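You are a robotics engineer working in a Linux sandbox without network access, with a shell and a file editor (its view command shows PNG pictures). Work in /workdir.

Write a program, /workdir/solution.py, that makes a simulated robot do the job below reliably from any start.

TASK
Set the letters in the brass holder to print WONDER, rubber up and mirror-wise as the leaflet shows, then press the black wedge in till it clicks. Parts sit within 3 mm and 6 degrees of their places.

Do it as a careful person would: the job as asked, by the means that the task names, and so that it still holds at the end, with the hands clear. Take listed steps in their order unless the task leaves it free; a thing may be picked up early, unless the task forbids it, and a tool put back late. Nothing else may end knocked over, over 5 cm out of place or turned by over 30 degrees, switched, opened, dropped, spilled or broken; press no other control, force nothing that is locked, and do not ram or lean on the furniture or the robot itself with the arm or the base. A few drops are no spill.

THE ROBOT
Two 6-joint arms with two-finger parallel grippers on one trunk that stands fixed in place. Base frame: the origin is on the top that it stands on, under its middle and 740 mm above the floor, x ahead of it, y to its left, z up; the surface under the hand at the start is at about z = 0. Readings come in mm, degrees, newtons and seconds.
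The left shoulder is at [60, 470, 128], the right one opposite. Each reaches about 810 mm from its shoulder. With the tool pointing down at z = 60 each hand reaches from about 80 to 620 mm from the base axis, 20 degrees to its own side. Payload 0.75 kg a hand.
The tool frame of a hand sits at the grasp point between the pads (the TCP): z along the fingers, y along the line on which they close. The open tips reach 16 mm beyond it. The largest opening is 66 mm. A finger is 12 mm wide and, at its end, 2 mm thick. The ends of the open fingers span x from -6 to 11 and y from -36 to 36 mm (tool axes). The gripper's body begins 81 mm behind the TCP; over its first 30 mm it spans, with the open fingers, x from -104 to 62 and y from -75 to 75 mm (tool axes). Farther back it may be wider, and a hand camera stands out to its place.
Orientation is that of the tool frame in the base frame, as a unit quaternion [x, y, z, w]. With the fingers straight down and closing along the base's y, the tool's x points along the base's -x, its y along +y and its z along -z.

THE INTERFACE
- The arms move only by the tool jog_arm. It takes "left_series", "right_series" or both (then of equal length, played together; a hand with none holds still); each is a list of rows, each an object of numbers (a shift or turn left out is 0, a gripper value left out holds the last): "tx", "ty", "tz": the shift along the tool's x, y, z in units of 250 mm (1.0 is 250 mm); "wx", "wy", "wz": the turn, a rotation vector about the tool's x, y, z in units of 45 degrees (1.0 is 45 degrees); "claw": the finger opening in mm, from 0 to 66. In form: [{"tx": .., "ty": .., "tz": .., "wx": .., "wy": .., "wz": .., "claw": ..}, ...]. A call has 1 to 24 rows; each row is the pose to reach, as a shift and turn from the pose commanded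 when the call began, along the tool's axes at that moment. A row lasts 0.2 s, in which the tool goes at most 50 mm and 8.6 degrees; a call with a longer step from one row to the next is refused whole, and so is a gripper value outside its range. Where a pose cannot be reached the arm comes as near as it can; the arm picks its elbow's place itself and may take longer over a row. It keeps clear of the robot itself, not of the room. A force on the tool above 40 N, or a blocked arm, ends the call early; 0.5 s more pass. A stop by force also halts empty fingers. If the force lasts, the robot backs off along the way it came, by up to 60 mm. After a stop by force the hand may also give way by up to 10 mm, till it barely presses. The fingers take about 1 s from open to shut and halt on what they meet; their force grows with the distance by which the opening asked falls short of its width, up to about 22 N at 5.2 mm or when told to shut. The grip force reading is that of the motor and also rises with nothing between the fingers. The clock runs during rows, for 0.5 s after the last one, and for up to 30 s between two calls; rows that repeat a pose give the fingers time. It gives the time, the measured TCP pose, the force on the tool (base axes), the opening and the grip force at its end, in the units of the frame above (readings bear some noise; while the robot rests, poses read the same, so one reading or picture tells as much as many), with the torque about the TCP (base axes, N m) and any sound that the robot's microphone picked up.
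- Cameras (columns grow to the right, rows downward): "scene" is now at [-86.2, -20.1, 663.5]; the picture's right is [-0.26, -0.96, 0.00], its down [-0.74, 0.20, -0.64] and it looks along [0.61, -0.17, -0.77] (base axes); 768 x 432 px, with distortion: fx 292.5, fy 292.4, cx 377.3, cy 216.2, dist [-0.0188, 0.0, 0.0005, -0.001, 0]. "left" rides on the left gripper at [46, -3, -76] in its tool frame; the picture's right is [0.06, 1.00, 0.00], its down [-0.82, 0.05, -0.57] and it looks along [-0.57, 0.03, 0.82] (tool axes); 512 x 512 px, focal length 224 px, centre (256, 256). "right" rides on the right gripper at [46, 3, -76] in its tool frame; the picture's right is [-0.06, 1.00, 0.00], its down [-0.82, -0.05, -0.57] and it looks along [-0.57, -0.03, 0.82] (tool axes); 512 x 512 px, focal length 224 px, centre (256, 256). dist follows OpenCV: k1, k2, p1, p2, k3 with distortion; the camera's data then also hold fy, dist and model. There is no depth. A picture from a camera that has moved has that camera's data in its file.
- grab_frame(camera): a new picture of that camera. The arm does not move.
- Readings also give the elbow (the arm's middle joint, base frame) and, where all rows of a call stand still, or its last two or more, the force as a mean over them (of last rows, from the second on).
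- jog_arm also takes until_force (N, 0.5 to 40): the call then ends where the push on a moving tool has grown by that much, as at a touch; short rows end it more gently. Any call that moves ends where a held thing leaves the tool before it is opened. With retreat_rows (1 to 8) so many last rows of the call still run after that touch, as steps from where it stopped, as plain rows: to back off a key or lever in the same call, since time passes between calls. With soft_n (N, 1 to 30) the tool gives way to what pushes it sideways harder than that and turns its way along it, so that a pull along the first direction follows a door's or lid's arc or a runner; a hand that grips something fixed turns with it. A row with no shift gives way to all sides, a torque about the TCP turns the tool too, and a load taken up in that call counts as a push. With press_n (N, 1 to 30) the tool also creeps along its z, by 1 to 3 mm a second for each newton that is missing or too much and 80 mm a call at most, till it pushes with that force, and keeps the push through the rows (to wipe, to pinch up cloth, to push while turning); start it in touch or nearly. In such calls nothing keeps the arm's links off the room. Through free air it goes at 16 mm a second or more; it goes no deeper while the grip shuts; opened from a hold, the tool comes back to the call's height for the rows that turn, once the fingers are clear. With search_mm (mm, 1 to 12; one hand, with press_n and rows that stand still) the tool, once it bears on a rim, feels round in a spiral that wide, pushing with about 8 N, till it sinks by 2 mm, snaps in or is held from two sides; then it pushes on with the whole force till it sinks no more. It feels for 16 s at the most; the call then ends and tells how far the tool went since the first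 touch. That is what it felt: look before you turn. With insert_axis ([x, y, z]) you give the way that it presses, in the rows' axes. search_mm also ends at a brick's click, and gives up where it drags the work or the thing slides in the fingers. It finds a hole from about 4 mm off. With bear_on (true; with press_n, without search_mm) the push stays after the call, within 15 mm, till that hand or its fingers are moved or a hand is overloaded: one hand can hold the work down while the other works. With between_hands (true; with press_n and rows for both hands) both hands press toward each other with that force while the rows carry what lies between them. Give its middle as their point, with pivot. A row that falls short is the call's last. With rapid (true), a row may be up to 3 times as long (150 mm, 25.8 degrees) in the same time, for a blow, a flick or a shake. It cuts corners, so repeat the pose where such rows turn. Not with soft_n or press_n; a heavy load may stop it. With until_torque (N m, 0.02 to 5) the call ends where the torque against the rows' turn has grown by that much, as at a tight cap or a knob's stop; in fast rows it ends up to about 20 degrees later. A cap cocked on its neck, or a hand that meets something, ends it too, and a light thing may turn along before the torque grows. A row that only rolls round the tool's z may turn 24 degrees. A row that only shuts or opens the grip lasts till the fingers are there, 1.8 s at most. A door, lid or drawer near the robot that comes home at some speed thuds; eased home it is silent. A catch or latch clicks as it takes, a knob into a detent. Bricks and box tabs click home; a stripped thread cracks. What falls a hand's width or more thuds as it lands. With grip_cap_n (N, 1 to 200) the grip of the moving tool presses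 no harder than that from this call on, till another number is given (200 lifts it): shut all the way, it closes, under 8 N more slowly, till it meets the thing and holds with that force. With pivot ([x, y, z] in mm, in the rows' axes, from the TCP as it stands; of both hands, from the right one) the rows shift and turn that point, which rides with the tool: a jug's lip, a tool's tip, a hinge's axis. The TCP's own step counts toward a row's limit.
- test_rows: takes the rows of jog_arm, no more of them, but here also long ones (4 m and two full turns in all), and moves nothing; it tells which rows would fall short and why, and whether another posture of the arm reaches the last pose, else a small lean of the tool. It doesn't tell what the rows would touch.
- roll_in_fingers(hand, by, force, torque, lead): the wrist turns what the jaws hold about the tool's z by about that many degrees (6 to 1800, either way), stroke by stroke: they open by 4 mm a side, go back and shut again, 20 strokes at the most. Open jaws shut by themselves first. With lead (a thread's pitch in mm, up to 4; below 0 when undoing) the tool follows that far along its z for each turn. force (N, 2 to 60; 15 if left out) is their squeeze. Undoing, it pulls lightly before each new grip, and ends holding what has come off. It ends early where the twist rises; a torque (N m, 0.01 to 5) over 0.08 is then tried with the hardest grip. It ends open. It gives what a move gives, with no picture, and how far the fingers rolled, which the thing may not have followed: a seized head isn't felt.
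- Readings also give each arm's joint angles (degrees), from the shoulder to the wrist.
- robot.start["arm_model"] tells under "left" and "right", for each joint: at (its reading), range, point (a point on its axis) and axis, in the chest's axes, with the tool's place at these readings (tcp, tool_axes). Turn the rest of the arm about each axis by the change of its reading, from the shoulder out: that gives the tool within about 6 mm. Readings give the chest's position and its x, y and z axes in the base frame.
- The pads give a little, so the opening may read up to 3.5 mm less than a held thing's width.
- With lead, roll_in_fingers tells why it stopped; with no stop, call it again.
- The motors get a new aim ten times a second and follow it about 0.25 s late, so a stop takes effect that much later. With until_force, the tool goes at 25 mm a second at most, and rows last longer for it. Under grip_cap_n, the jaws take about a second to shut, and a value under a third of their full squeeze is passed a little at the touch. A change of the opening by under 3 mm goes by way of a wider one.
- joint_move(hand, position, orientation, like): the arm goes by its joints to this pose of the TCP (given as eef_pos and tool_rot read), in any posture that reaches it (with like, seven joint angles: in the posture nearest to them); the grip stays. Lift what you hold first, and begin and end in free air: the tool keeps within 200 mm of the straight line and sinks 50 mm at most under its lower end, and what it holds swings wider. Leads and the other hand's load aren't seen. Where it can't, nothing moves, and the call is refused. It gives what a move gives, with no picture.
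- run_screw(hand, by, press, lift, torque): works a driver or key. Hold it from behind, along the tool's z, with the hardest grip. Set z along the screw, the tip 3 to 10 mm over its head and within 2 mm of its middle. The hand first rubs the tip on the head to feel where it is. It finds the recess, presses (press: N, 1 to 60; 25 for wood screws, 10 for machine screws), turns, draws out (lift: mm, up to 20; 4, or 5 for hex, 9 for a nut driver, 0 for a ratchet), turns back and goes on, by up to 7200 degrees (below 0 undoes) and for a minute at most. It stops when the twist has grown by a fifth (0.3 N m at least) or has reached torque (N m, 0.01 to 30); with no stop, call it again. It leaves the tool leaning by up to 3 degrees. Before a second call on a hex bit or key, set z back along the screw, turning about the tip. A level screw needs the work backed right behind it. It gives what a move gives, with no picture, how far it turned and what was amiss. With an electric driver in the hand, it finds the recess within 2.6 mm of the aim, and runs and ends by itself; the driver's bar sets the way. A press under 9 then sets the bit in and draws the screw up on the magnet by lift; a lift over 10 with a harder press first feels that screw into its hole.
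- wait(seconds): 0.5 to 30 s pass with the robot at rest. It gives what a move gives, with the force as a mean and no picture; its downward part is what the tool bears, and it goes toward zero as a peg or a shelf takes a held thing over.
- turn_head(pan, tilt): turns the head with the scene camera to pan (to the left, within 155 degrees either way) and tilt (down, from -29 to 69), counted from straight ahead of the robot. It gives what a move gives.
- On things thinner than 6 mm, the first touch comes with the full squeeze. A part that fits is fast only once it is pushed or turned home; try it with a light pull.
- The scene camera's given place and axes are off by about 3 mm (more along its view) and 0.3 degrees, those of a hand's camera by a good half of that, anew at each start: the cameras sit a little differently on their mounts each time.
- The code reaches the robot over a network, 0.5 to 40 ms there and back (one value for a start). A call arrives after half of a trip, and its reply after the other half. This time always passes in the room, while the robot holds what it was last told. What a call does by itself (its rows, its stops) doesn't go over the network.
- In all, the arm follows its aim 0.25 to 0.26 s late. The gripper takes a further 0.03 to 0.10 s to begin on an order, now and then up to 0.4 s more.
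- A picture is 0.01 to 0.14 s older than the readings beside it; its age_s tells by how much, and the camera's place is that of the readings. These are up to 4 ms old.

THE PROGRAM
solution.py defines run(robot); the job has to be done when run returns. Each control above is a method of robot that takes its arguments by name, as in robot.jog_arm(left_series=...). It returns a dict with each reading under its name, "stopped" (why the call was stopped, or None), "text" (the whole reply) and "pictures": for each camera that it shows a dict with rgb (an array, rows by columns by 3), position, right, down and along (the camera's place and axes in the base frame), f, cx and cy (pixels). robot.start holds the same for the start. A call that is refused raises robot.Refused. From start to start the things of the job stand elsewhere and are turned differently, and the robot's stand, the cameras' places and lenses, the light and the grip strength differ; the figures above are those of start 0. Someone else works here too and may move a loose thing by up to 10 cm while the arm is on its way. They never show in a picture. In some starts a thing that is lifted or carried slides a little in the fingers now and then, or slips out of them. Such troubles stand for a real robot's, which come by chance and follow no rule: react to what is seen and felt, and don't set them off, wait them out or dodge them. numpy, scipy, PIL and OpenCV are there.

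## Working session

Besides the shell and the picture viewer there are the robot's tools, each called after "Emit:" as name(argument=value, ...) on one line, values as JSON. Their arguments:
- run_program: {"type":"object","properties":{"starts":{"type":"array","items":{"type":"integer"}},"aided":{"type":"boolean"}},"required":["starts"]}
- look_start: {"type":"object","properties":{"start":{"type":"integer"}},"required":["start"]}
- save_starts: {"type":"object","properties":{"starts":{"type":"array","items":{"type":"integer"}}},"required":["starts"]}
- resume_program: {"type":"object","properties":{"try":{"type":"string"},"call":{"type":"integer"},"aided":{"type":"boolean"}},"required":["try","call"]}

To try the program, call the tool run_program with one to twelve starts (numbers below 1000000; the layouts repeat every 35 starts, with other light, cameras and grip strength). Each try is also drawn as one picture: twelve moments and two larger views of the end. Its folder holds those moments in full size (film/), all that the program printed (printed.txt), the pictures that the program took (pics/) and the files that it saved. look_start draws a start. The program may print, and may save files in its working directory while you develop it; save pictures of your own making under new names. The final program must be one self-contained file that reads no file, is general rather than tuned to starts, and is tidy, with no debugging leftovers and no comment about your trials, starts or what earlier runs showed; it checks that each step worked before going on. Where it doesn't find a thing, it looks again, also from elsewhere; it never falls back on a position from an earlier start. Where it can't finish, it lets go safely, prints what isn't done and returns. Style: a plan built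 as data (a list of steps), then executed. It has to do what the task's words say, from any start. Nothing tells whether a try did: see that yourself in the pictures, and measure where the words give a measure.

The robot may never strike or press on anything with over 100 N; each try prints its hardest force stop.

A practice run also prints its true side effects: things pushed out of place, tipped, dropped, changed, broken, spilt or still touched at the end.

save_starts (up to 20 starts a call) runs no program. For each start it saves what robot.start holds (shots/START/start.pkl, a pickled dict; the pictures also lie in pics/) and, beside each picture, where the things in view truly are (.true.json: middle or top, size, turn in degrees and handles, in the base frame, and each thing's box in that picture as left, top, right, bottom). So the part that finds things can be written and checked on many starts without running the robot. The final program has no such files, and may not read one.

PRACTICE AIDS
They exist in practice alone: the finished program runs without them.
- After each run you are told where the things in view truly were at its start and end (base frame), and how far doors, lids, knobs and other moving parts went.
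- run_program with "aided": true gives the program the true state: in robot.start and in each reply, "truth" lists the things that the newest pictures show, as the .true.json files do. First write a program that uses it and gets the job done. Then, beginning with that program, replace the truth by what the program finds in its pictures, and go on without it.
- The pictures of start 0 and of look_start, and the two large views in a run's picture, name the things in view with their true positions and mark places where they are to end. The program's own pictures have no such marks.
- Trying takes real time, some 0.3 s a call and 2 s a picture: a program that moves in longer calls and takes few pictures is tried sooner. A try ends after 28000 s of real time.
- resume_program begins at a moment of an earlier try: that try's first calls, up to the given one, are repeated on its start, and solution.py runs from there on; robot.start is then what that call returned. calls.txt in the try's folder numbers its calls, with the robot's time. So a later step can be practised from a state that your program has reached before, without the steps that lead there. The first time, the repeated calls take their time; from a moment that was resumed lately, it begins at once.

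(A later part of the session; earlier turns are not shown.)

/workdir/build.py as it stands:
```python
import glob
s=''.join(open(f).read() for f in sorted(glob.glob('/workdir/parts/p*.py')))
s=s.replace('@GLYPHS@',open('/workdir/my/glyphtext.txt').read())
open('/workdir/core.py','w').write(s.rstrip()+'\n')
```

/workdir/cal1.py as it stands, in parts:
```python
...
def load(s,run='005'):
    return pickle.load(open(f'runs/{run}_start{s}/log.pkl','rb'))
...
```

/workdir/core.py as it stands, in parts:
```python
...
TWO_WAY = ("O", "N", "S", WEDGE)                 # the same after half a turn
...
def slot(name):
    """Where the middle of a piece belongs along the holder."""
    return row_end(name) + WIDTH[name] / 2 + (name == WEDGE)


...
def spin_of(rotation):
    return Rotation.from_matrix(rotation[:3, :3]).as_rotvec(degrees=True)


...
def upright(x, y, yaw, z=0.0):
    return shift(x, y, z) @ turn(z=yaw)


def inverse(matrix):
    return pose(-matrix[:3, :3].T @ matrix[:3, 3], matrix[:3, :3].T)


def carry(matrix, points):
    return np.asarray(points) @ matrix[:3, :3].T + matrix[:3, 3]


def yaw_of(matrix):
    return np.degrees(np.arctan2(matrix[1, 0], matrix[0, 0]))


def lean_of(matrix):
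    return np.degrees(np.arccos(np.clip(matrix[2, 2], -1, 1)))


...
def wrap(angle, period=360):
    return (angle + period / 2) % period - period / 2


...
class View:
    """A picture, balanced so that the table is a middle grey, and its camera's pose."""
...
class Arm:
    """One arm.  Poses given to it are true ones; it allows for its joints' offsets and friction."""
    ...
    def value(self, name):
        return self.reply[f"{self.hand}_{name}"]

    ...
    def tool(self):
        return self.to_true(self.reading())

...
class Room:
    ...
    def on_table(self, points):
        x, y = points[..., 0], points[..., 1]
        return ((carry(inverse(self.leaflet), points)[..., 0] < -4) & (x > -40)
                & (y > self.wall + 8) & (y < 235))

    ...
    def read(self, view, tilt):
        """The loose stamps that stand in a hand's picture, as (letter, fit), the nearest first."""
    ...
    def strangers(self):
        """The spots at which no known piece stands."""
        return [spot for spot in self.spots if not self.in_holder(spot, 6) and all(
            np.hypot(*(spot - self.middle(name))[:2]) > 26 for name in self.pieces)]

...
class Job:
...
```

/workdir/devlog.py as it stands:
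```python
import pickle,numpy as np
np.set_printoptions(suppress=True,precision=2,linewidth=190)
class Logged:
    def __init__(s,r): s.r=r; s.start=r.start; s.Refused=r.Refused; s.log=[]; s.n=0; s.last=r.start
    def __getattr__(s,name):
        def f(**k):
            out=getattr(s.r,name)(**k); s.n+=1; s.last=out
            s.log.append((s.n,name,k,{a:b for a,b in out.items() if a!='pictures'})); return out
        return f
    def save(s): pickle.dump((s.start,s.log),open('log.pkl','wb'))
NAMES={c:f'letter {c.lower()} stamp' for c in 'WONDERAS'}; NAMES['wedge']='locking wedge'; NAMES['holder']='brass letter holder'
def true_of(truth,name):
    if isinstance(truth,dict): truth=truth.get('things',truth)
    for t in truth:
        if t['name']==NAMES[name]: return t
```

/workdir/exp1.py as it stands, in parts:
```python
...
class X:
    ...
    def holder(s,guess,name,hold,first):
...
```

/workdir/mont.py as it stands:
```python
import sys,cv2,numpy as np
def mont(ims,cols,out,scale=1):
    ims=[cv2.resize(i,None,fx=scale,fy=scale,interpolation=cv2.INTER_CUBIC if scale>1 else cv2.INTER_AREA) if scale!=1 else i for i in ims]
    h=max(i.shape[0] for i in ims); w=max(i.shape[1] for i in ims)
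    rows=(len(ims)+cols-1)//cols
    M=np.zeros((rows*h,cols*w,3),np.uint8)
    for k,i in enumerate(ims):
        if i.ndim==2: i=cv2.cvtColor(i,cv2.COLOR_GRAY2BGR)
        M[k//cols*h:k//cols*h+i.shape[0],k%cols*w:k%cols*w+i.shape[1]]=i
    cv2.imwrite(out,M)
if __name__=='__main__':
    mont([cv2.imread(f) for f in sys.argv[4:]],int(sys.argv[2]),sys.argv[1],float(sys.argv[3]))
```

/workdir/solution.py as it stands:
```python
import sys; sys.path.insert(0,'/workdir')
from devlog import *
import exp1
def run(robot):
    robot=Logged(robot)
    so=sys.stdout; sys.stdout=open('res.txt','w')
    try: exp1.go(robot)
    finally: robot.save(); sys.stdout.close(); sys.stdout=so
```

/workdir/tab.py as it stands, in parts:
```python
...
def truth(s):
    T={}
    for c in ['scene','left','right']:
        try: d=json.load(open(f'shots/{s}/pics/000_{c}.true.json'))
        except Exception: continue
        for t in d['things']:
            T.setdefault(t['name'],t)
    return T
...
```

```bash
cd /workdir && cat runs/011_start4/printed.txt | head -30; head -12 runs/011_start4/calls.txt | cut -c1-200; ls runs/011_start4/film; python3 - <<'EOF'
import pickle
st,log=pickle.load(open('/workdir/runs/011_start4/log.pkl','rb'))
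print(log[-1][3]['text'][:900]); print(log[-1][3]['truth'][:2] if isinstance(log[-1][3]['truth'],list) else log[-1][3]['truth'].keys())
print([l[3].get('heard') for l in log if l[3].get('heard')])
EOF
```

```text
Traceback (most recent call last):
  File "solution.py", line 7, in run
    try: exp1.go(robot)
         ~~~~~~~^^^^^^^
  File "/workdir/exp1.py", line 99, in go
    H=x.place(name,H,hold)
  File "/workdir/exp1.py", line 80, in place
    for d in (4,7,10,13): a.push([at(0.7,0,FLOOR-d,0)],2); s.where('press',H,hold); a.look(); s.rel(name)
                          ~~~~~~^^^^^^^^^^^^^^^^^^^^^^^^^
  File "/workdir/core.py", line 609, in push
    self.send(rows, claw)
    ~~~~~~~~~^^^^^^^^^^^^
  File "/workdir/core.py", line 549, in send
    raise Trouble(self.reply["stopped"])
core.Trouble: stopped in row 2 (right hand): the force on the tool passed its limit at 41 N (the readings are from after the stop); the commanded pose is now the measured one
1 1.1 s jog_arm
2 1.1 s grab_frame
3 2.3 s turn_head
4 2.3 s grab_frame
5 4.5 s jog_arm
6 4.5 s grab_frame
7 6.4 s jog_arm
8 6.4 s grab_frame
9 8.2 s jog_arm
10 9.3 s jog_arm
11 10.4 s jog_arm
12 11.5 s jog_arm
00_0s.png
01_15s.png
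02_33s.png
03_50s.png
04_69s.png
05_87s.png
06_104s.png
07_123s.png
08_149s.png
09_172s.png
10_206s.png
11_233s.png
clock: 233.4
left_eef_pos: [396.0, 470.0, 262.6]
left_tool_rot: [0.0, 1.0, 0.003, -0.005]
left_force: [-0.2, 1.1, -0.2]
left_ft_torque: [-0.02, -0.03, 0.02]
left_grip_width: 66.1
left_grasp_force: 0.0
left_joint angles: [0.3, -3.7, 0.0, 87.8, -0.4, 96.6, 0.2]
left_elbow: [99.9, 469.9, 431.0]
right_eef_pos: [197.7, -230.5, 43.1]
right_tool_rot: [0.154, 0.988, 0.011, -0.022]
right_force: [1.3, 1.7, -3.5]
right_ft_torque: [0.22, -0.2, 0.01]
right_grip_width: 20.7
right_grasp_force: 32.8
right_joint angles: [58.0, -3.4, 0.0, 132.3, 3.7, 50.9, 73.3]
right_elbow: [82.0, -435.0, 431.0]
right joints allow a turn about the tool's z of: [100.0, -250.0]
chest position: [-0.1, -0.1, 128.1]
chest axes: [[1.0, 0.0, 0.0], [0.0, 1.0, 0.0], [0.0, 0.0, 1.0]]
head pan, tilt: [-20.0, 62.1]
heard: snap
stops so far: 1, the hardest at 41 N
stopped in row 2 (right hand): the force on the tool passed its limit 
[{'name': 'brass letter holder', 'centre': [254.0, -238.0, 12.0], 'size': [154.0, 39.0, 23.0], 'yaw': 169.0, 'tilt': 0, 'foot_top_z': [0.0, 23.0]}, {'name': 'letter r stamp', 'centre': [311.0, -250.0, 27.0], 'size': [16.0, 22.0, 31.0], 'yaw': 169.0, 'tilt': 0, 'foot_top_z': [11.0, 42.0]}]
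['snap']
```

```bash
cd /workdir && cat > harness.py <<'EOF'


# ======================= DEV HARNESS =======================
import sys, pickle, time, traceback
np.set_printoptions(suppress=True, precision=1, linewidth=200)
NAMES={c:f'letter {c.lower()} stamp' for c in 'WONDERAS'}; NAMES['wedge']='locking wedge'; NAMES['holder']='brass letter holder'
class Logged:
    def __init__(s,r): s.r=r; s.start=r.start; s.Refused=r.Refused; s.log=[]; s.n=0; s.last=r.start; s.truth={}; s.hook=None; s.take(r.start)
    def take(s,out):
        for t in out.get('truth') or []: s.truth[t['name']]=t
    def __getattr__(s,name):
        def f(**k):
            if s.hook: s.hook(name,k)
            out=getattr(s.r,name)(**k); s.n+=1
            if 'clock' in out: s.last=out
            if name=='grab_frame': s.take(out)
            if 'short' in out['text']: say('SHORT',[l for l in out['text'].splitlines() if 'short' in l])
            if out.get('heard'): say('HEARD',out['heard'],out.get('right_force'),out.get('left_force'))
            if out.get('stopped'): say('STOP',out['stopped'])
            s.log.append((s.n,name,k,{a:b for a,b in out.items() if a!='pictures'})); return out
        return f
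R=None; OUT=None; DEPTHS=[0]
def say(*a): print('%3d %5.0f'%(R.n,R.last['clock']),' '*DEPTHS[0],*a,file=OUT,flush=True)
def tpose(name):
    t=R.truth.get(NAMES[name]); return t and upright(*t['centre'][:2],t['yaw'],t['foot_top_z'][0])
def trel(name):
    h,p=tpose('holder'),tpose(name)
    if h is None or p is None: return ''
    return 'TRUE %s dxyz %s yaw %.0f tilt %s'%(name,carry(inverse(h),p[:3,3])-(slot(name),0,0),wrap(yaw_of(p)-yaw_of(h),180 if name in TWO_WAY else 360),R.truth[NAMES[name]]['tilt'])
def desc(m): return '%s %s'%(m[:3,3],spin_of(m))
def trace(cls,name,after=None,before=None):
    f=getattr(cls,name)
    def g(s,*a,**k):
        if before: say(name,before(s,*a,**k))
        DEPTHS[0]+=bool(before)
        try: r=f(s,*a,**k)
        except Trouble as t:
            if before: say('!!',name,t)
            raise
        finally: DEPTHS[0]-=bool(before)
        if after: say(name,'->',after(s,r,*a,**k))
        return r
    setattr(cls,name,g); return g
def pieces(j): return ' '.join('%s(%d,%d,%d%s)'%(n,p[0,3],p[1,3],yaw_of(p),',L%d'%lean_of(p) if lean_of(p)>5 else '') for n,p in j.room.pieces.items())+' strangers '+str([tuple(np.int32(s[:2]).tolist()) for s in j.room.strangers()])
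def rel(j): 
    if not j.held: return desc(j.room.holder)
    m=inverse(j.room.holder)@j.arm.tool()@inverse(j.hold); return 'piece %s %s'%(m[:3,3]-(slot(j.held),0,0),spin_of(m))
def install():
    trace(Job,'pick',before=lambda j,n:n,after=lambda j,r,n:'%s %s w %.1f hold %s'%(j.held,j.arm.hand,j.arm.value('grip_width'),j.held and desc(j.hold)))
    trace(Job,'put_down',before=lambda j:j.held,after=lambda j,r:pieces(j))
    trace(Job,'insert',before=lambda j:j.held)
    trace(Job,'survey',after=lambda j,r:pieces(j)+' H '+desc(j.room.holder))
    trace(Job,'study',after=lambda j,r:pieces(j)+' off '+str(j.arm.offsets))
    trace(Job,'sight_piece',after=lambda j,r,v,n,g:desc(r)+' true '+(desc(tpose(n)) if tpose(n) is not None else ''))
    trace(Job,'sight_holder',after=lambda j,r,*a:rel(j)+' '+(trel(j.held) if j.held else ''))
    trace(Job,'misplaced',after=lambda j,r,v:str(r)+' '+trel(j.room.row[-1]))
    trace(Job,'recover',before=lambda j:'')
    f=View.fit
    def fit(s,shape,guess,spread,*a,**k):
        r=f(s,shape,guess,spread,*a,**k); c=sys._getframe(1).f_code.co_name
        if c.startswith('sight') or c=='make_out': say('  fit',c,'%.2f n%d a%d'%r[1:],desc(inverse(guess)@r.pose))
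        return r
    View.fit=fit
    p=Arm.push
    def push(s,*goals):
        try: p(s,*goals)
        finally:
            j=JOB[0]; say('  push',rel(j) if j.held else (inverse(j.room.holder)@s.tool())[:3,3],'F',j.room.holder[:3,:3].T@s.value('force'),'w',s.value('grip_width'))
    Arm.push=push
    st=Arm.settle
    def settle(s,goal,within,tries):
        n=R.n; d=st(s,goal,within,tries)
        if d>within: say('  settle left %.1f of %.1f after %d'%(d,within,R.n-n))
        return d
    Arm.settle=settle
    i=Job.__init__
    def init(s,r): i(s,r); JOB.append(s)
    Job.__init__=init
JOB=[]
_run=run
def run(robot):
    global R,OUT
    R=Logged(robot); OUT=open('res.txt','w'); install()
    if 'sabotage' in globals(): sabotage(R)
    t=time.process_time()
    try: _run(R)
    finally:
        pickle.dump((R.start,R.log),open('log.pkl','wb'))
        print('calls',R.n,'clock',R.last['clock'],'cpu %.0f'%(time.process_time()-t))
EOF
cat > mk.sh <<'EOF'
#!/bin/bash
# mk.sh [extra]: dev solution = core + harness (+ sabotage file)
cd /workdir && python3 build.py && cat core.py harness.py $1 > solution.py && python3 -c "import ast;ast.parse(open('solution.py').read())"
EOF
chmod +x mk.sh && python3 - <<'EOF'
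def sub(path, old, new):
    s=open(path).read(); assert s.count(old)==1,(path,old,s.count(old)); open(path,'w').write(s.replace(old,new))
sub('parts/p4.py','''& (x > -40)
''','''& (np.hypot(x, y) > 60)
''')
sub('parts/p4.py','''                & (y > self.wall + 8) & (y < 235))''','''                & (x > -40) & (y > self.wall + 8) & (y < 235))''')
EOF
./mk.sh
```

```text
(no output)
```

Emit:
run_program(starts=[4,0], aided=true)

```text
start 4: the program ran to its end; ended at 94 s after 69 calls; force stops 0; side effects: none; picture: runs/012_start4/film.png
truly, at the start (base frame, mm): brass letter holder middle [253.0, -241.0, 12.0], turned 169.0 degrees; letter r stamp middle [452.0, -135.0, 16.0], turned -163.0 degrees; letter e stamp middle [444.0, -234.0, 16.0], turned -78.0 degrees; letter d stamp middle [407.0, -78.0, 16.0], turned 22.0 degrees; letter n stamp middle [318.0, -334.0, 16.0], turned 27.0 degrees; letter o stamp middle [343.0, -109.0, 16.0], turned 58.0 degrees; letter w stamp middle [323.0, 42.0, 16.0], turned -32.0 degrees; locking wedge middle [430.0, -308.0, 14.0], turned -169.0 degrees; shrine column middle [423.0, 395.0, 69.0], turned -90.0 degrees; shrine column middle [423.0, 335.0, 69.0], turned -90.0 degrees; letter s stamp middle [338.0, -410.0, 16.0], turned -90.0 degrees; shrine plinth middle [318.0, 545.0, 10.0], turned -90.0 degrees; column stand middle [423.0, 365.0, 10.0], turned -90.0 degrees; leaflet middle [626.0, 545.0, 133.0], turned -90.0 degrees; shrine roof middle [298.0, 320.0, 22.0], turned -90.0 degrees; brass finial middle [413.0, 270.0, 15.0], turned -90.0 degrees
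truly, at the end (base frame, mm): brass letter holder middle [254.0, -240.0, 12.0], turned 169.0 degrees; letter r stamp middle [303.0, -249.0, 27.0], turned 170.0 degrees; letter e stamp middle [444.0, -234.0, 16.0], turned -78.0 degrees; letter d stamp middle [407.0, -78.0, 16.0], turned 22.0 degrees; letter n stamp middle [318.0, -334.0, 16.0], turned 27.0 degrees; letter o stamp middle [343.0, -109.0, 16.0], turned 58.0 degrees; letter w stamp middle [323.0, 42.0, 16.0], turned -32.0 degrees; locking wedge middle [430.0, -308.0, 14.0], turned -169.0 degrees; shrine column middle [423.0, 395.0, 69.0], turned -90.0 degrees; letter s stamp middle [338.0, -410.0, 16.0], turned -90.0 degrees; shrine column middle [423.0, 335.0, 69.0], turned -90.0 degrees; shrine plinth middle [318.0, 545.0, 10.0], turned -90.0 degrees; column stand middle [423.0, 365.0, 10.0], turned -90.0 degrees; leaflet middle [626.0, 545.0, 133.0], turned -90.0 degrees; shrine roof middle [298.0, 320.0, 22.0], turned -90.0 degrees; brass finial middle [413.0, 270.0, 15.0], turned -90.0 degrees
Trying to set the R: the R is not in its place.
Trying to set the R: the R is not where it was.
Trying to set the R: the R is not where it was.
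Trying to set the R: the R is not where it was.
Trying to set the R: the R is not where it was.
Trying to set the R: the R is not where it was.
Trying to set the R: the R is not where it was.
Not done: set the R; set the E; set the D; set the N; set the O; set the W; set the wedge; press the wedge in till it clicks; check the row; take the hands away.
calls 69 clock 94.3 cpu 5

start 0: the program ran to its end; ended at 105 s after 79 calls; force stops 0; side effects: none; picture: runs/012_start0/film.png
truly, at the start (base frame, mm): brass letter holder middle [235.0, -272.0, 12.0], turned 178.0 degrees; letter r stamp middle [136.0, -375.0, 16.0], turned -94.0 degrees; letter e stamp middle [486.0, -43.0, 16.0], turned -175.0 degrees; letter d stamp middle [317.0, -208.0, 16.0], turned 33.0 degrees; letter n stamp middle [350.0, -257.0, 16.0], turned 27.0 degrees; letter o stamp middle [288.0, -494.0, 16.0], turned -105.0 degrees; letter w stamp middle [234.0, -133.0, 16.0], turned 35.0 degrees; locking wedge middle [280.0, -387.0, 14.0], turned -150.0 degrees; letter a stamp middle [268.0, -20.0, 16.0], turned -90.0 degrees; letter s stamp middle [338.0, -410.0, 16.0], turned -90.0 degrees; brass finial middle [413.0, 220.0, 15.0], turned -90.0 degrees; plum paint tub middle [678.0, -495.0, 23.0], turned -105.0 degrees; leaflet middle [631.0, -218.0, 133.0], turned -89.0 degrees; brass finial middle [413.0, 270.0, 15.0], turned -90.0 degrees; shrine roof middle [298.0, 320.0, 22.0], turned -90.0 degrees; shrine column middle [423.0, 335.0, 69.0], turned -90.0 degrees
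truly, at the end (base frame, mm): brass letter holder middle [235.0, -272.0, 12.0], turned 178.0 degrees; letter r stamp middle [136.0, -375.0, 16.0], turned -94.0 degrees; letter e stamp middle [486.0, -43.0, 16.0], turned -175.0 degrees; letter d stamp middle [317.0, -208.0, 16.0], turned 33.0 degrees; letter n stamp middle [350.0, -257.0, 16.0], turned 27.0 degrees; letter o stamp middle [288.0, -494.0, 16.0], turned -105.0 degrees; letter w stamp middle [234.0, -133.0, 16.0], turned 35.0 degrees; locking wedge middle [280.0, -387.0, 14.0], turned -150.0 degrees; shrine column middle [423.0, 395.0, 69.0], turned -90.0 degrees; shrine column middle [423.0, 335.0, 69.0], turned -90.0 degrees; letter s stamp middle [338.0, -410.0, 16.0], turned -90.0 degrees; shrine plinth middle [318.0, 545.0, 10.0], turned -90.0 degrees; column stand middle [423.0, 365.0, 10.0], turned -90.0 degrees; leaflet middle [627.0, 545.0, 133.0], turned -90.0 degrees; shrine roof middle [298.0, 320.0, 22.0], turned -90.0 degrees; brass finial middle [413.0, 270.0, 15.0], turned -90.0 degrees
Trying to set the R: the fingers do not get round the R.
Trying to set the R: stopped in row 3 (right hand): the arm was blocked (upper arm on something outside); the commanded pose is now the measured one.
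Trying to set the R: the fingers do not get round the R.
Trying to set the R: stopped in row 2 (right hand): the arm was blocked (upper arm on something outside); the commanded pose is now the measured one.
Trying to set the R: the fingers do not get round the R.
Trying to set the R: stopped in row 2 (right hand): the arm was blocked (upper arm on something outside); the commanded pose is now the measured one.
Trying to set the R: the fingers do not get round the R.
While letting go: stopped in row 3 (right hand): the arm was blocked (upper arm on something outside); the commanded pose is now the measured one.
Not done: set the R; set the E; set the D; set the N; set the O; set the W; set the wedge; press the wedge in till it clicks; check the row; take the hands away.
calls 79 clock 105.1 cpu 4
```

```bash
cd /workdir && head -50 runs/012_start4/res.txt | cut -c1-220; echo; head -40 runs/012_start0/res.txt | cut -c1-220
```

```text
  5     4  survey ->  strangers [(440, -232), (449, -134), (337, -409), (316, -334), (402, -78), (339, -109), (403, 216), (319, 41), (265, -21), (426, -306)] H [ 252.3 -241.6    0. ] [  0.   0. 169.]
  7     7    fit sight_holder 1.00 n106 a22 [-0.8 -1.4 -0.6] [-0.7 -5.2  0.9]
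  7     7  sight_holder -> [ 256.4 -233.2   -3.3] [ -0.  -0. 165.] 
  7     7  pick R
  9     9     fit make_out 1.00 n8 a8 [ 3.  -0.2  2.2] [0.  1.  1.5]
  9     9   study -> N(317,-331,23) S(334,-410,85) E(450,-237,-79) wedge(436,-310,8,L180) strangers [(449, -134), (402, -78), (339, -109), (403, 216), (319, 41), (265, -21), (464, -137)] off [ 0.1 -0.5 -0.5 -4.3 -0.4 -0.
 11    12   study -> N(317,-331,23) S(334,-410,85) E(450,-237,-79) wedge(436,-310,8,L180) O(342,-109,54) D(410,-81,18) R(452,-142,-165) A(272,-13,-93) strangers [(403, 216), (319, 41), (425, -228), (343, 40)] off [ 0.1 -
 13    17   study -> N(317,-331,23) S(334,-410,85) E(450,-237,-79) wedge(436,-310,8,L180) O(342,-109,54) D(409,-74,18) A(272,-13,-93) R(452,-135,-167) strangers [(403, 216), (319, 41), (425, -228), (343, 40)] off [ 0.1 -
 13    17     fit sight_piece 1.00 n22 a14 [-0.2 -0.   0.5] [-0.   0.8 -0. ]
 13    17   sight_piece -> [ 452.3 -135.8    0.5] [  -0.     0.  -167.2] true [ 452. -135.    0.] [  -0.   -0. -163.]
 16    21     fit sight_piece 0.94 n33 a23 [ 0.9 -0.3 -0.9] [0.3 0.9 0.7]
 16    21   sight_piece -> [ 450.8 -135.7   -0.5] [  -0.     0.  -166.7] true [ 452. -135.    0.] [  -0.   -0. -163.]
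 21    27     fit sight_hold 1.00 n29 a29 [-0.9  0.2  1.3] [ 0.1 -0.4 -0.3]
 21    27  pick -> R right w 20.7 hold [ 3.8 -0.1 30.7] [   0.5 -179.6    0.2]
 21    27  insert R
 23    29     fit sight_hold 1.00 n29 a29 [ 0.3  0.1 -0.8] [0.  0.2 0.4]
 23    29     fit sight_holder 0.84 n42 a17 [ 1.5 -0.9  1. ] [ 0.   1.5 -0.1]
 23    29   sight_holder -> piece [-5.6 -3.1 57. ] [0.2 0.  0. ] TRUE R dxyz [-1.6 -4.6 56. ] yaw 0 tilt 0
 27    33     fit sight_hold 0.83 n24 a24 [ 0.1 -0.2 -1.2] [-0.2  0.9 -0.2]
 27    33     fit sight_holder 0.99 n66 a21 [-1.9  1.3 -1.6] [0.  0.9 0.1]
 27    33   sight_holder -> piece [ 7.9  1.1 29.2] [ 4.5  0.2 -0.1] TRUE R dxyz [11.1 -2.1 27. ] yaw 0 tilt 4
 29    36     push piece [ 6.2  2.4 20.3] [ 4.7 -0.2 -0.2] F [-0.1  1.   0.9] w 20.7
 30    37     push piece [ 4.7  2.2 17.4] [ 5.5 -0.1 -0.3] F [1.8 4.8 0.4] w 20.7
 31    38     push piece [ 4.   0.1 15.6] [ 0.3 -0.  -0.2] F [-2.2 -1.5 -0.5] w 20.7
 32    40     push piece [ 4.4  0.2 12.2] [-0.7  0.5 -0.1] F [ 0.1  2.5 12.1] w 20.7
 33    42     push piece [ 4.1 -0.5 12.5] [-0.1 -0.2  0.7] F [7.4 5.5 9.1] w 20.7
 38    49    fit sight_holder 1.00 n109 a23 [0.3 0.6 1.4] [-0.  -1.3  0.6]
 38    49  sight_holder -> [ 250.9 -242.2    0. ] [ -0.   -0.  166.2] 
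 38    49  misplaced -> ['R'] TRUE R dxyz [ 8.8 -0.5 11. ] yaw 1 tilt 0
 38    49  recover 
 41    54  survey -> N(317,-331,23) S(334,-410,85) E(450,-237,-79) wedge(436,-310,8,L180) O(342,-109,54) D(409,-74,18) A(272,-13,-93) R(307,-256,166) strangers [(425, -228), (343, 40), (403, 216), (319, 41)] H [ 252.5 -2
 41    54  pick R
 43    57     fit make_out 1.00 n8 a7 [1.7 0.4 0.2] [-0.   0.1 -4.3]
 43    57   study -> N(311,-336,23) S(334,-410,85) E(442,-243,-81) wedge(428,-317,4,L180) D(409,-74,18) A(272,-13,-93) R(301,-250,166) O(350,-110,54) strangers [(343, 40), (403, 216), (319, 41)] off [ 0.  -0.1 -0.1 -4.1 
 43    57     fit sight_piece 0.26 n6 a3 [0.4 0.7 4.3] [-0.  -0.   1.1]
 43    57   !! pick the R is not where it was
 43    57  recover 
 46    61  survey -> N(311,-336,23) S(334,-410,85) E(442,-243,-81) wedge(428,-317,4,L180) D(409,-74,18) A(272,-13,-93) R(301,-250,166) O(350,-110,54) strangers [(343, 40), (403, 216), (319, 41)] H [ 252.4 -240.9    0. ] 
 46    61  pick R
 48    64     fit make_out 0.88 n7 a6 [ 0.8  0.7 -1.9] [ 0.  0. -6.]
 48    64   study -> N(311,-337,23) S(334,-410,85) wedge(426,-317,176,L180) D(409,-74,18) A(272,-13,-93) R(301,-250,165) O(349,-110,54) E(442,-243,-81) strangers [(343, 40), (403, 216), (319, 41)] off [ 0.  -0.1 -0.1 -4.
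 48    64     fit sight_piece 0.27 n6 a4 [ 0.9 -0.7 -0.2] [-0.  -0.  -0.3]
 48    64   !! pick the R is not where it was
 48    64  recover 
 51    68  survey -> N(311,-337,23) S(334,-410,85) wedge(426,-317,176,L180) D(409,-74,18) A(272,-13,-93) R(301,-250,165) O(349,-110,54) E(442,-243,-81) strangers [(343, 40), (403, 216), (319, 41)] H [ 252.5 -241.     0. 
 51    68  pick R
 53    71     fit make_out 1.00 n7 a6 [ 1.3  0.3 -0.3] [-0.   0.1 -2.4]
 53    71   study -> N(311,-337,23) S(334,-410,85) wedge(427,-318,2,L180) D(409,-74,18) A(272,-13,-93) R(301,-250,166) O(349,-111,54) E(442,-243,-81) strangers [(343, 40), (403, 216), (319, 41)] off [ 0.  -0.1 -0.1 -4.1 
 53    71     fit sight_piece 0.23 n5 a3 [2.2 0.2 4.5] [-0.   0.   2.2]
 53    71   !! pick the R is not where it was

  6     7  survey ->  strangers [(492, -48), (343, -414), (292, -498), (355, -262), (322, -212), (416, 214), (240, -138), (275, -24), (140, -379), (284, -389), (47, -33)] H [ 240.4 -275.5    0. ] [  0.    0.  177.9]
  8    10    fit sight_holder 1.00 n110 a22 [ 0.6 -0.8 -0.5] [-1.9 -3.  -1.3]
  8    10  sight_holder -> [ 238.4 -266.4   -2. ] [  0.  -0. 174.] 
  8    10  pick R
 10    12   study -> D(318,-205,29) N(348,-257,23) W(239,-123,31) strangers [(492, -48), (343, -414), (292, -498), (416, 214), (275, -24), (140, -379), (284, -389), (47, -33), (501, -49)] off [-0.1 -0.7 -0.7 -1.7 -0.7  0
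 12    15   study -> D(318,-205,29) N(348,-257,23) W(239,-123,31) A(269,-18,-94) strangers [(492, -48), (343, -414), (292, -498), (416, 214), (140, -379), (284, -389), (47, -33), (501, -49)] off [-0.1 -0.4 -0.4 -2.1 -0.4
 14    18   study -> D(318,-205,29) N(348,-257,23) W(239,-123,31) A(269,-18,-94) E(488,-40,-179) strangers [(343, -414), (292, -498), (416, 214), (140, -379), (284, -389), (47, -33)] off [-0.1 -0.5 -0.5 -2.  -0.4  0.4]
 18    30   study -> D(318,-205,29) N(348,-257,23) W(239,-123,31) A(269,-18,-94) E(488,-40,-179) strangers [(343, -414), (292, -498), (140, -379), (284, -389), (47, -33), (413, 216), (239, -23), (190, -144), (139, -311),
 18    30     fit make_out 0.15 n4 a2 [0.5 1.1 0.1] [-0.3 -0.1 -1.3]
 20    34   study -> D(318,-205,29) N(348,-257,23) W(239,-123,31) E(488,-40,-179) A(269,-26,-95) strangers [(343, -414), (292, -498), (140, -379), (284, -389), (47, -33), (413, 216), (190, -144), (139, -311), (272, -465)
 24    44   study -> N(348,-257,23) E(488,-40,-179) A(269,-26,-95) W(235,-133,30) D(311,-215,29) strangers [(343, -414), (292, -498), (140, -379), (284, -389), (47, -33), (413, 216), (139, -311), (272, -465), (39, -434)]
 24    44     fit make_out 0.07 n3 a3 [-1.4 -1.7 -3. ] [ 5.2  0.  -0. ]
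 26    47     fit make_out 0.00 n0 a0 [0. 0. 0.] [0. 0. 0.]
 26    47     fit make_out 0.05 n1 a1 [ 0.2 -0.  -0. ] [0.  0.  0.1]
 26    47     fit make_out 1.00 n12 a10 [ 0.7 -0.2 -2. ] [-0.  -3.1 -0.2]
 26    47   study -> N(348,-257,23) E(488,-40,-179) A(269,-26,-95) W(235,-133,30) D(311,-215,29) R(132,-371,-97) wedge(274,-382,26,L90) strangers [(343, -414), (292, -498), (47, -33), (413, 216), (39, -434), (180, -290),
 26    47     fit make_out 0.08 n2 a2 [-0.1  0.2 -0. ] [-0.  2. -0.]
 28    51     fit make_out 0.00 n0 a0 [0. 0. 0.] [0. 0. 0.]
 28    51     fit make_out 0.22 n5 a5 [-1.3  2.9  3.4] [-0.  -0.1 -0.2]
 28    51     fit make_out 0.36 n5 a4 [-0.2 -0.3  1.3] [-0.   0.1  4.4]
 28    51   study -> N(348,-257,23) E(488,-40,-179) A(269,-26,-95) W(235,-133,30) D(311,-215,29) wedge(274,-382,26,L90) R(136,-374,-97) strangers [(343, -414), (292, -498), (47, -33), (413, 216), (278, -505), (335, -423)
 28    51     fit sight_piece 1.00 n16 a10 [-0.  -0.  -0.3] [-0. -0. -0.]
 28    51   sight_piece -> [ 136.8 -374.9   -0.3] [  0.    0.  -97.7] true [ 136. -375.    0.] [ -0.  -0. -94.]
 30    54   SHORT ["right hand out of reach, approached as far as the arm can: row 2 (row 2: the arm would meet the robot's body; short by 11.0 mm and 0.0 degrees)"]
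 31    54   SHORT ["right hand out of reach, approached as far as the arm can: row 1 (row 1: the arm would meet the robot's body; short by 3.0 mm and 0.0 degrees)"]
 31    54     settle left 41.1 of 2.5 after 2
 32    54     fit sight_piece 1.00 n18 a10 [ 0.1 -0.2 -0.6] [-0.   0.  -0.1]
 32    54   sight_piece -> [ 136.6 -374.9   -0.9] [ -0.    0.  -97.8] true [ 136. -375.    0.] [ -0.  -0. -94.]
 33    55   SHORT ["right hand out of reach, approached as far as the arm can: row 1 (row 1: the arm would meet the robot's body; short by 10.0 mm and 0.0 degrees)"]
 34    56   SHORT ["right hand out of reach, approached as far as the arm can: row 1 (row 1: the arm would meet the robot's body; short by 5.0 mm and 1.0 degrees)"]
 35    57   SHORT ["right hand out of reach, approached as far as the arm can: row 1 (row 1: the arm would meet the robot's body; short by 6.0 mm and 1.0 degrees)"]
 36    57   SHORT ["right hand out of reach, approached as far as the arm can: row 1 (row 1: the arm would meet the robot's body; short by 5.0 mm and 1.0 degrees)"]
 36    57     settle left 67.2 of 1.3 after 4
 36    57   !! pick the fingers do not get round the R
 36    57  recover 
 37    58  STOP stopped in row 3 (right hand): the arm was blocked (upper arm on something outside); the commanded pose is now the measured one
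 37    58  recover 
 40    63  survey -> N(348,-257,23) E(488,-40,-179) A(269,-26,-95) W(235,-133,30) D(311,-215,29) wedge(274,-382,26,L90) R(136,-374,-97) strangers [(278, -505), (276, -501), (322, -420), (343, -414), (293, -498), (416, 21
 40    63  pick R
 42    67     fit make_out 0.00 n0 a0 [0. 0. 0.] [0. 0. 0.]
```

View /workdir/runs/012_start0/film.png

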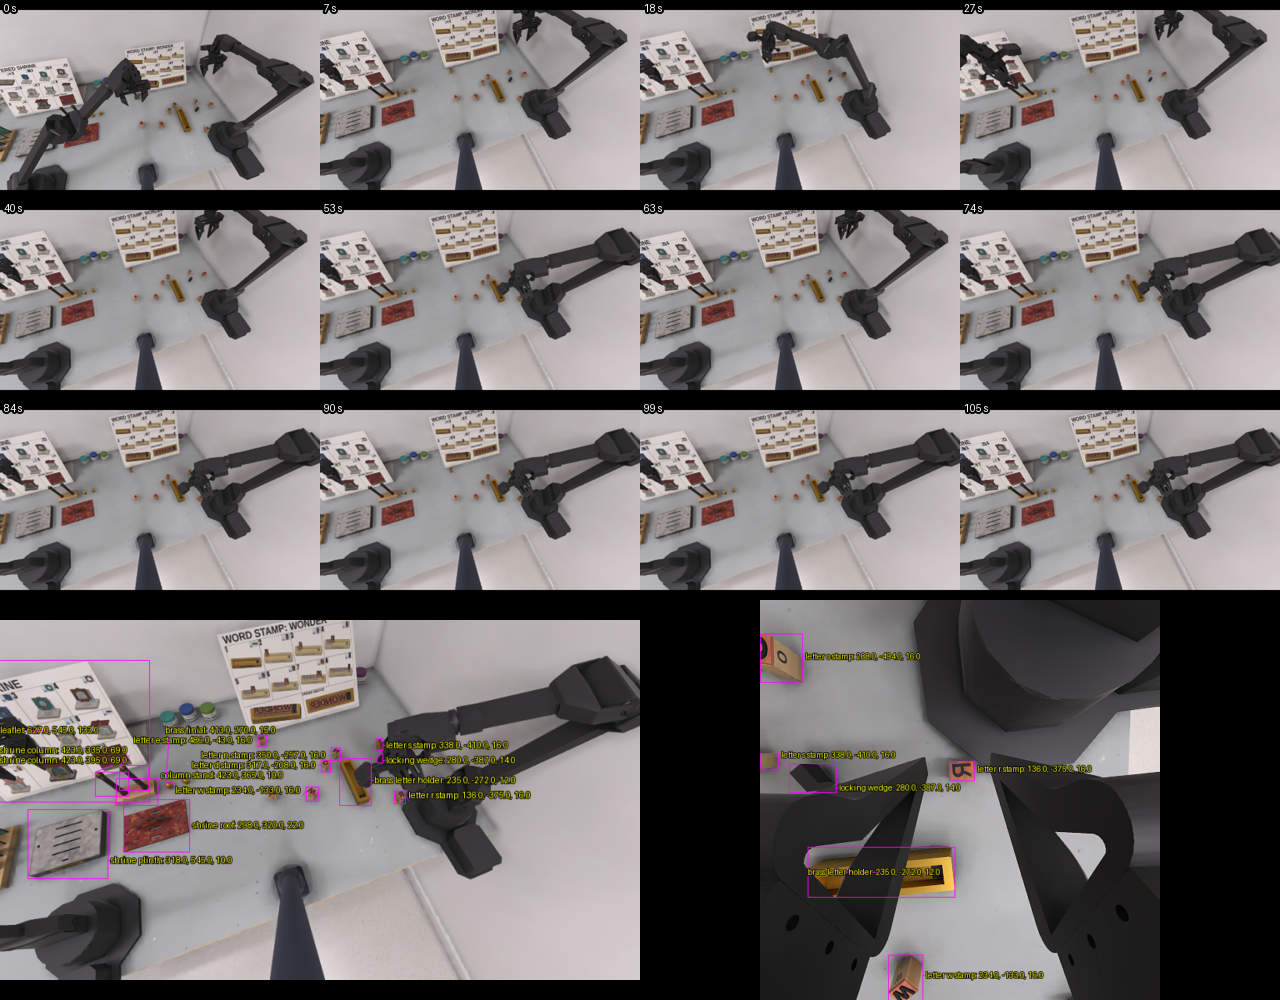

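```bash
cd /workdir && ls runs/012_start4/pics/*.png | xargs -n1 basename | tr '\n' ' '; cd runs/012_start4/pics; python3 /workdir/mont.py /workdir/my/m1.png 3 1 007_right.png 021_right.png 023_right.png 027_right.png 038_right.png 043_right.png; cd /workdir; python3 - <<'EOF'
import pickle
st,log=pickle.load(open('/workdir/runs/012_start0/log.pkl','rb'))
for n,name,k,o in log[26:38]:
    if name=='jog_arm': print(n,o['right_eef_pos'],o['right_joint angles'],o['right_elbow'],o['right_force'],[l for l in o['text'].splitlines() if ':' not in l[:30] or 'short' in l or 'command' in l])
EOF
```

```text
000_left.png 000_right.png 000_scene.png 001_left.png 003_right.png 005_scene.png 007_right.png 010_right.png 012_right.png 015_right.png 018_right.png 024_right.png 027_right.png 031_right.png 045_right.png 049_scene.png 051_right.png 055_scene.png 057_right.png 061_scene.png 063_right.png 067_scene.png 069_right.png 073_scene.png 075_right.png 079_scene.png 081_right.png 27 [135.1, -365.4, 104.8] [63.8, -22.0, 0.0, 140.2, -6.0, 85.6, -16.4] [35.2, -521.0, 429.1] [1.2, 1.3, -0.7] ["right joints allow a turn about the tool's z of: [190.0, -150.0]"]
29 [135.5, -365.8, 104.8] [63.9, -22.0, 0.0, 140.3, -6.3, 85.6, -16.3] [35.2, -521.0, 429.1] [1.8, 2.8, -0.1] ["right joints allow a turn about the tool's z of: [190.0, -150.0]", 'the right upper arm leant on something, up to 12 N']
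30 [135.0, -367.2, 97.8] [63.8, -21.5, 0.0, 141.4, -6.4, 83.9, -16.3] [35.8, -518.9, 429.1] [-0.2, 0.3, 1.3] ["right hand out of reach, approached as far as the arm can: row 2 (row 2: the arm would meet the robot's body; short by 11.0 mm and 0.0 degrees)", "right joints allow a turn about the tool's z of: [190.0, -150.0]", 'the right upper arm leant on something, up to 13 N']
31 [135.1, -367.6, 97.5] [63.7, -21.5, 0.0, 141.5, -6.4, 83.9, -16.3] [35.8, -518.9, 429.1] [-0.3, 0.8, 0.7] ["right hand out of reach, approached as far as the arm can: row 1 (row 1: the arm would meet the robot's body; short by 3.0 mm and 0.0 degrees)", "right joints allow a turn about the tool's z of: [190.0, -150.0]"]
33 [135.1, -367.7, 97.5] [63.7, -21.5, 0.0, 141.5, -6.4, 83.9, -16.3] [35.8, -518.9, 429.1] [0.2, 1.3, 1.2] ["right hand out of reach, approached as far as the arm can: row 1 (row 1: the arm would meet the robot's body; short by 10.0 mm and 0.0 degrees)", "right joints allow a turn about the tool's z of: [190.0, -150.0]"]
34 [135.1, -367.8, 97.1] [63.7, -21.5, 0.0, 141.5, -6.4, 83.9, -16.3] [35.8, -518.9, 429.1] [-0.8, 0.2, 1.6] ["right hand out of reach, approached as far as the arm can: row 1 (row 1: the arm would meet the robot's body; short by 5.0 mm and 1.0 degrees)", "right joints allow a turn about the tool's z of: [190.0, -150.0]"]
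35 [135.1, -367.9, 97.0] [63.7, -21.5, 0.0, 141.6, -6.4, 83.9, -16.3] [35.8, -518.9, 429.1] [-0.3, 0.5, 0.8] ["right hand out of reach, approached as far as the arm can: row 1 (row 1: the arm would meet the robot's body; short by 6.0 mm and 1.0 degrees)", "right joints allow a turn about the tool's z of: [190.0, -150.0]"]
36 [135.1, -368.0, 97.0] [63.7, -21.5, 0.0, 141.6, -6.4, 83.9, -16.3] [35.8, -518.9, 429.1] [-0.4, 0.5, 0.7] ["right hand out of reach, approached as far as the arm can: row 1 (row 1: the arm would meet the robot's body; short by 5.0 mm and 1.0 degrees)", "right joints allow a turn about the tool's z of: [190.0, -150.0]"]
37 [135.4, -367.8, 110.8] [63.8, -22.0, 0.0, 139.4, -6.5, 87.8, -16.9] [35.0, -520.9, 429.0] [0.6, 0.8, 0.8] ["right joints allow a turn about the tool's z of: [190.0, -150.0]", 'the right upper arm leant on something, up to 43 N', 'hardest press of base, trunk or arm so far: 42 N', 'stopped in row 3 (right hand): the arm was blocked (upper arm on something outside); the commanded pose is now the measured one']
38 [392.0, -470.8, 229.8] [-1.3, -4.4, 0.0, 94.9, 2.0, 90.8, -1.8] [96.0, -471.0, 431.9] [-1.6, 0.3, -1.4] ["right joints allow a turn about the tool's z of: [170.0, -170.0]", 'hardest press of base, trunk or arm so far: 42 N'][ WARN:0@0.022] global loadsave.cpp:275 findDecoder imread_('021_right.png'): can't open/read file: check file path/integrity
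[ WARN:0@0.022] global loadsave.cpp:275 findDecoder imread_('023_right.png'): can't open/read file: check file path/integrity
[ WARN:0@0.029] global loadsave.cpp:275 findDecoder imread_('038_right.png'): can't open/read file: check file path/integrity
[ WARN:0@0.029] global loadsave.cpp:275 findDecoder imread_('043_right.png'): can't open/read file: check file path/integrity
Traceback (most recent call last):
  File "/workdir/mont.py", line 12, in <module>
    mont([cv2.imread(f) for f in sys.argv[4:]],int(sys.argv[2]),sys.argv[1],float(sys.argv[3]))
    ~~~~^^^^^^^^^^^^^^^^^^^^^^^^^^^^^^^^^^^^^^^^^^^^^^^^^^^^^^^^^^^^^^^^^^^^^^^^^^^^^^^^^^^^^^^
  File "/workdir/mont.py", line 4, in mont
    h=max(i.shape[0] for i in ims); w=max(i.shape[1] for i in ims)
  File "/workdir/mont.py", line 4, in <genexpr>
    h=max(i.shape[0] for i in ims); w=max(i.shape[1] for i in ims)
          ^^^^^^^
AttributeError: 'NoneType' object has no attribute 'shape'
```

View /workdir/my/m1.png

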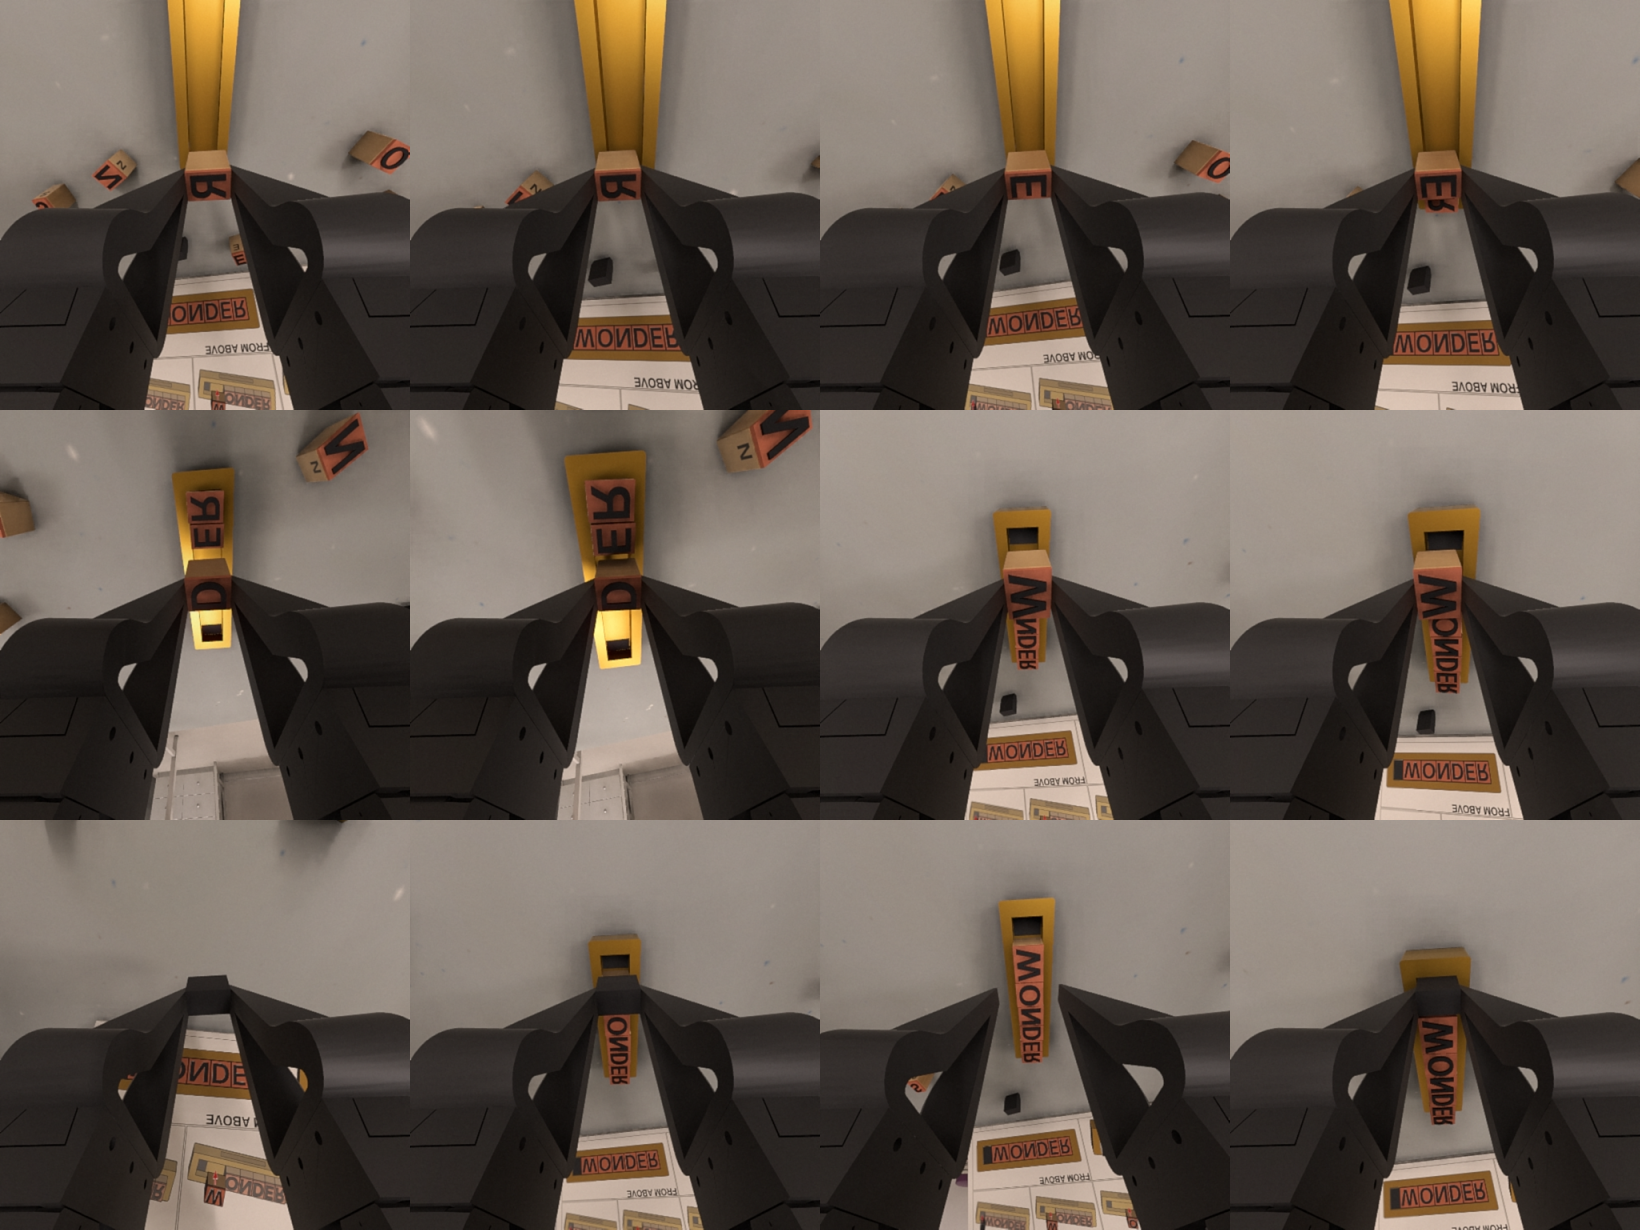

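```bash
cd /workdir && sed -n 5,32p runs/012_start4/calls.txt | tr '\n' ';'; cd runs/012_start4/pics; python3 /workdir/mont.py /workdir/my/m1.png 3 1 007_right.png 024_right.png 027_right.png 031_right.png 045_right.png 051_right.png; cat /workdir/g3.py | head -40
```

```text
5 3.6 s grab_frame;6 6.9 s jog_arm;7 6.9 s grab_frame;8 9.1 s jog_arm;9 9.1 s grab_frame;10 12.1 s jog_arm;11 12.1 s grab_frame;12 17.4 s jog_arm;13 17.4 s grab_frame;14 18.7 s jog_arm;15 20.6 s jog_arm;16 20.6 s grab_frame;17 22.4 s jog_arm;18 23.5 s jog_arm;19 24.6 s jog_arm;20 26.7 s jog_arm;21 26.7 s grab_frame;22 29.0 s jog_arm;23 29.0 s grab_frame;24 30.4 s jog_arm;25 31.7 s jog_arm;26 32.9 s jog_arm;27 32.9 s grab_frame;28 34.0 s jog_arm;29 35.7 s jog_arm;30 37.0 s jog_arm;31 38.1 s jog_arm;32 39.7 s jog_arm;import pickle,numpy as np,sys
from core import *
np.set_printoptions(suppress=True,precision=2,linewidth=190)
start,log=pickle.load(open(sys.argv[1],'rb'))
def rd(e): return pose(e['right_eef_pos'],Rotation.from_quat(e['right_tool_rot']).as_matrix())
cmd=rd(start); pq=joints_for('right',cmd); pc=pq
R=[]
for n,name,k,e in log:
    if name!='jog_arm': continue
    r=k['right_series'][-1]
    cmd=cmd@pose(np.array([r['tx'],r['ty'],r['tz']])*250,spin(np.array([r['wx'],r['wy'],r['wz']])*45))
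    c=joints_for('right',cmd); q=joints_for('right',rd(e))
    ch=forward('right',q); J=np.c_[np.cross(ch.axes,ch.tool[:3,3]-ch.points)/1000,ch.axes]
    w=np.r_[e['right_force'],e['right_ft_torque']]
    tau=J@w
    print(n,'dq',(q-pq)[:5],'c-q',(c-q),'tau',tau,'F',w[:3],'dx',(cmd-rd(e))[:3,3])
    pc,pq=c,q
    R.append((n,c-q,tau))
for lo,hi in ((12,28),(29,45),(46,62)):
    E=np.array([r[1] for r in R if lo<=r[0]<=hi]); T=np.array([r[2] for r in R if lo<=r[0]<=hi])
    A=np.c_[E,np.ones(len(E))]
    K=np.linalg.lstsq(A,T,rcond=None)[0]
    print(K.T, (A@K-T).std(0))
```

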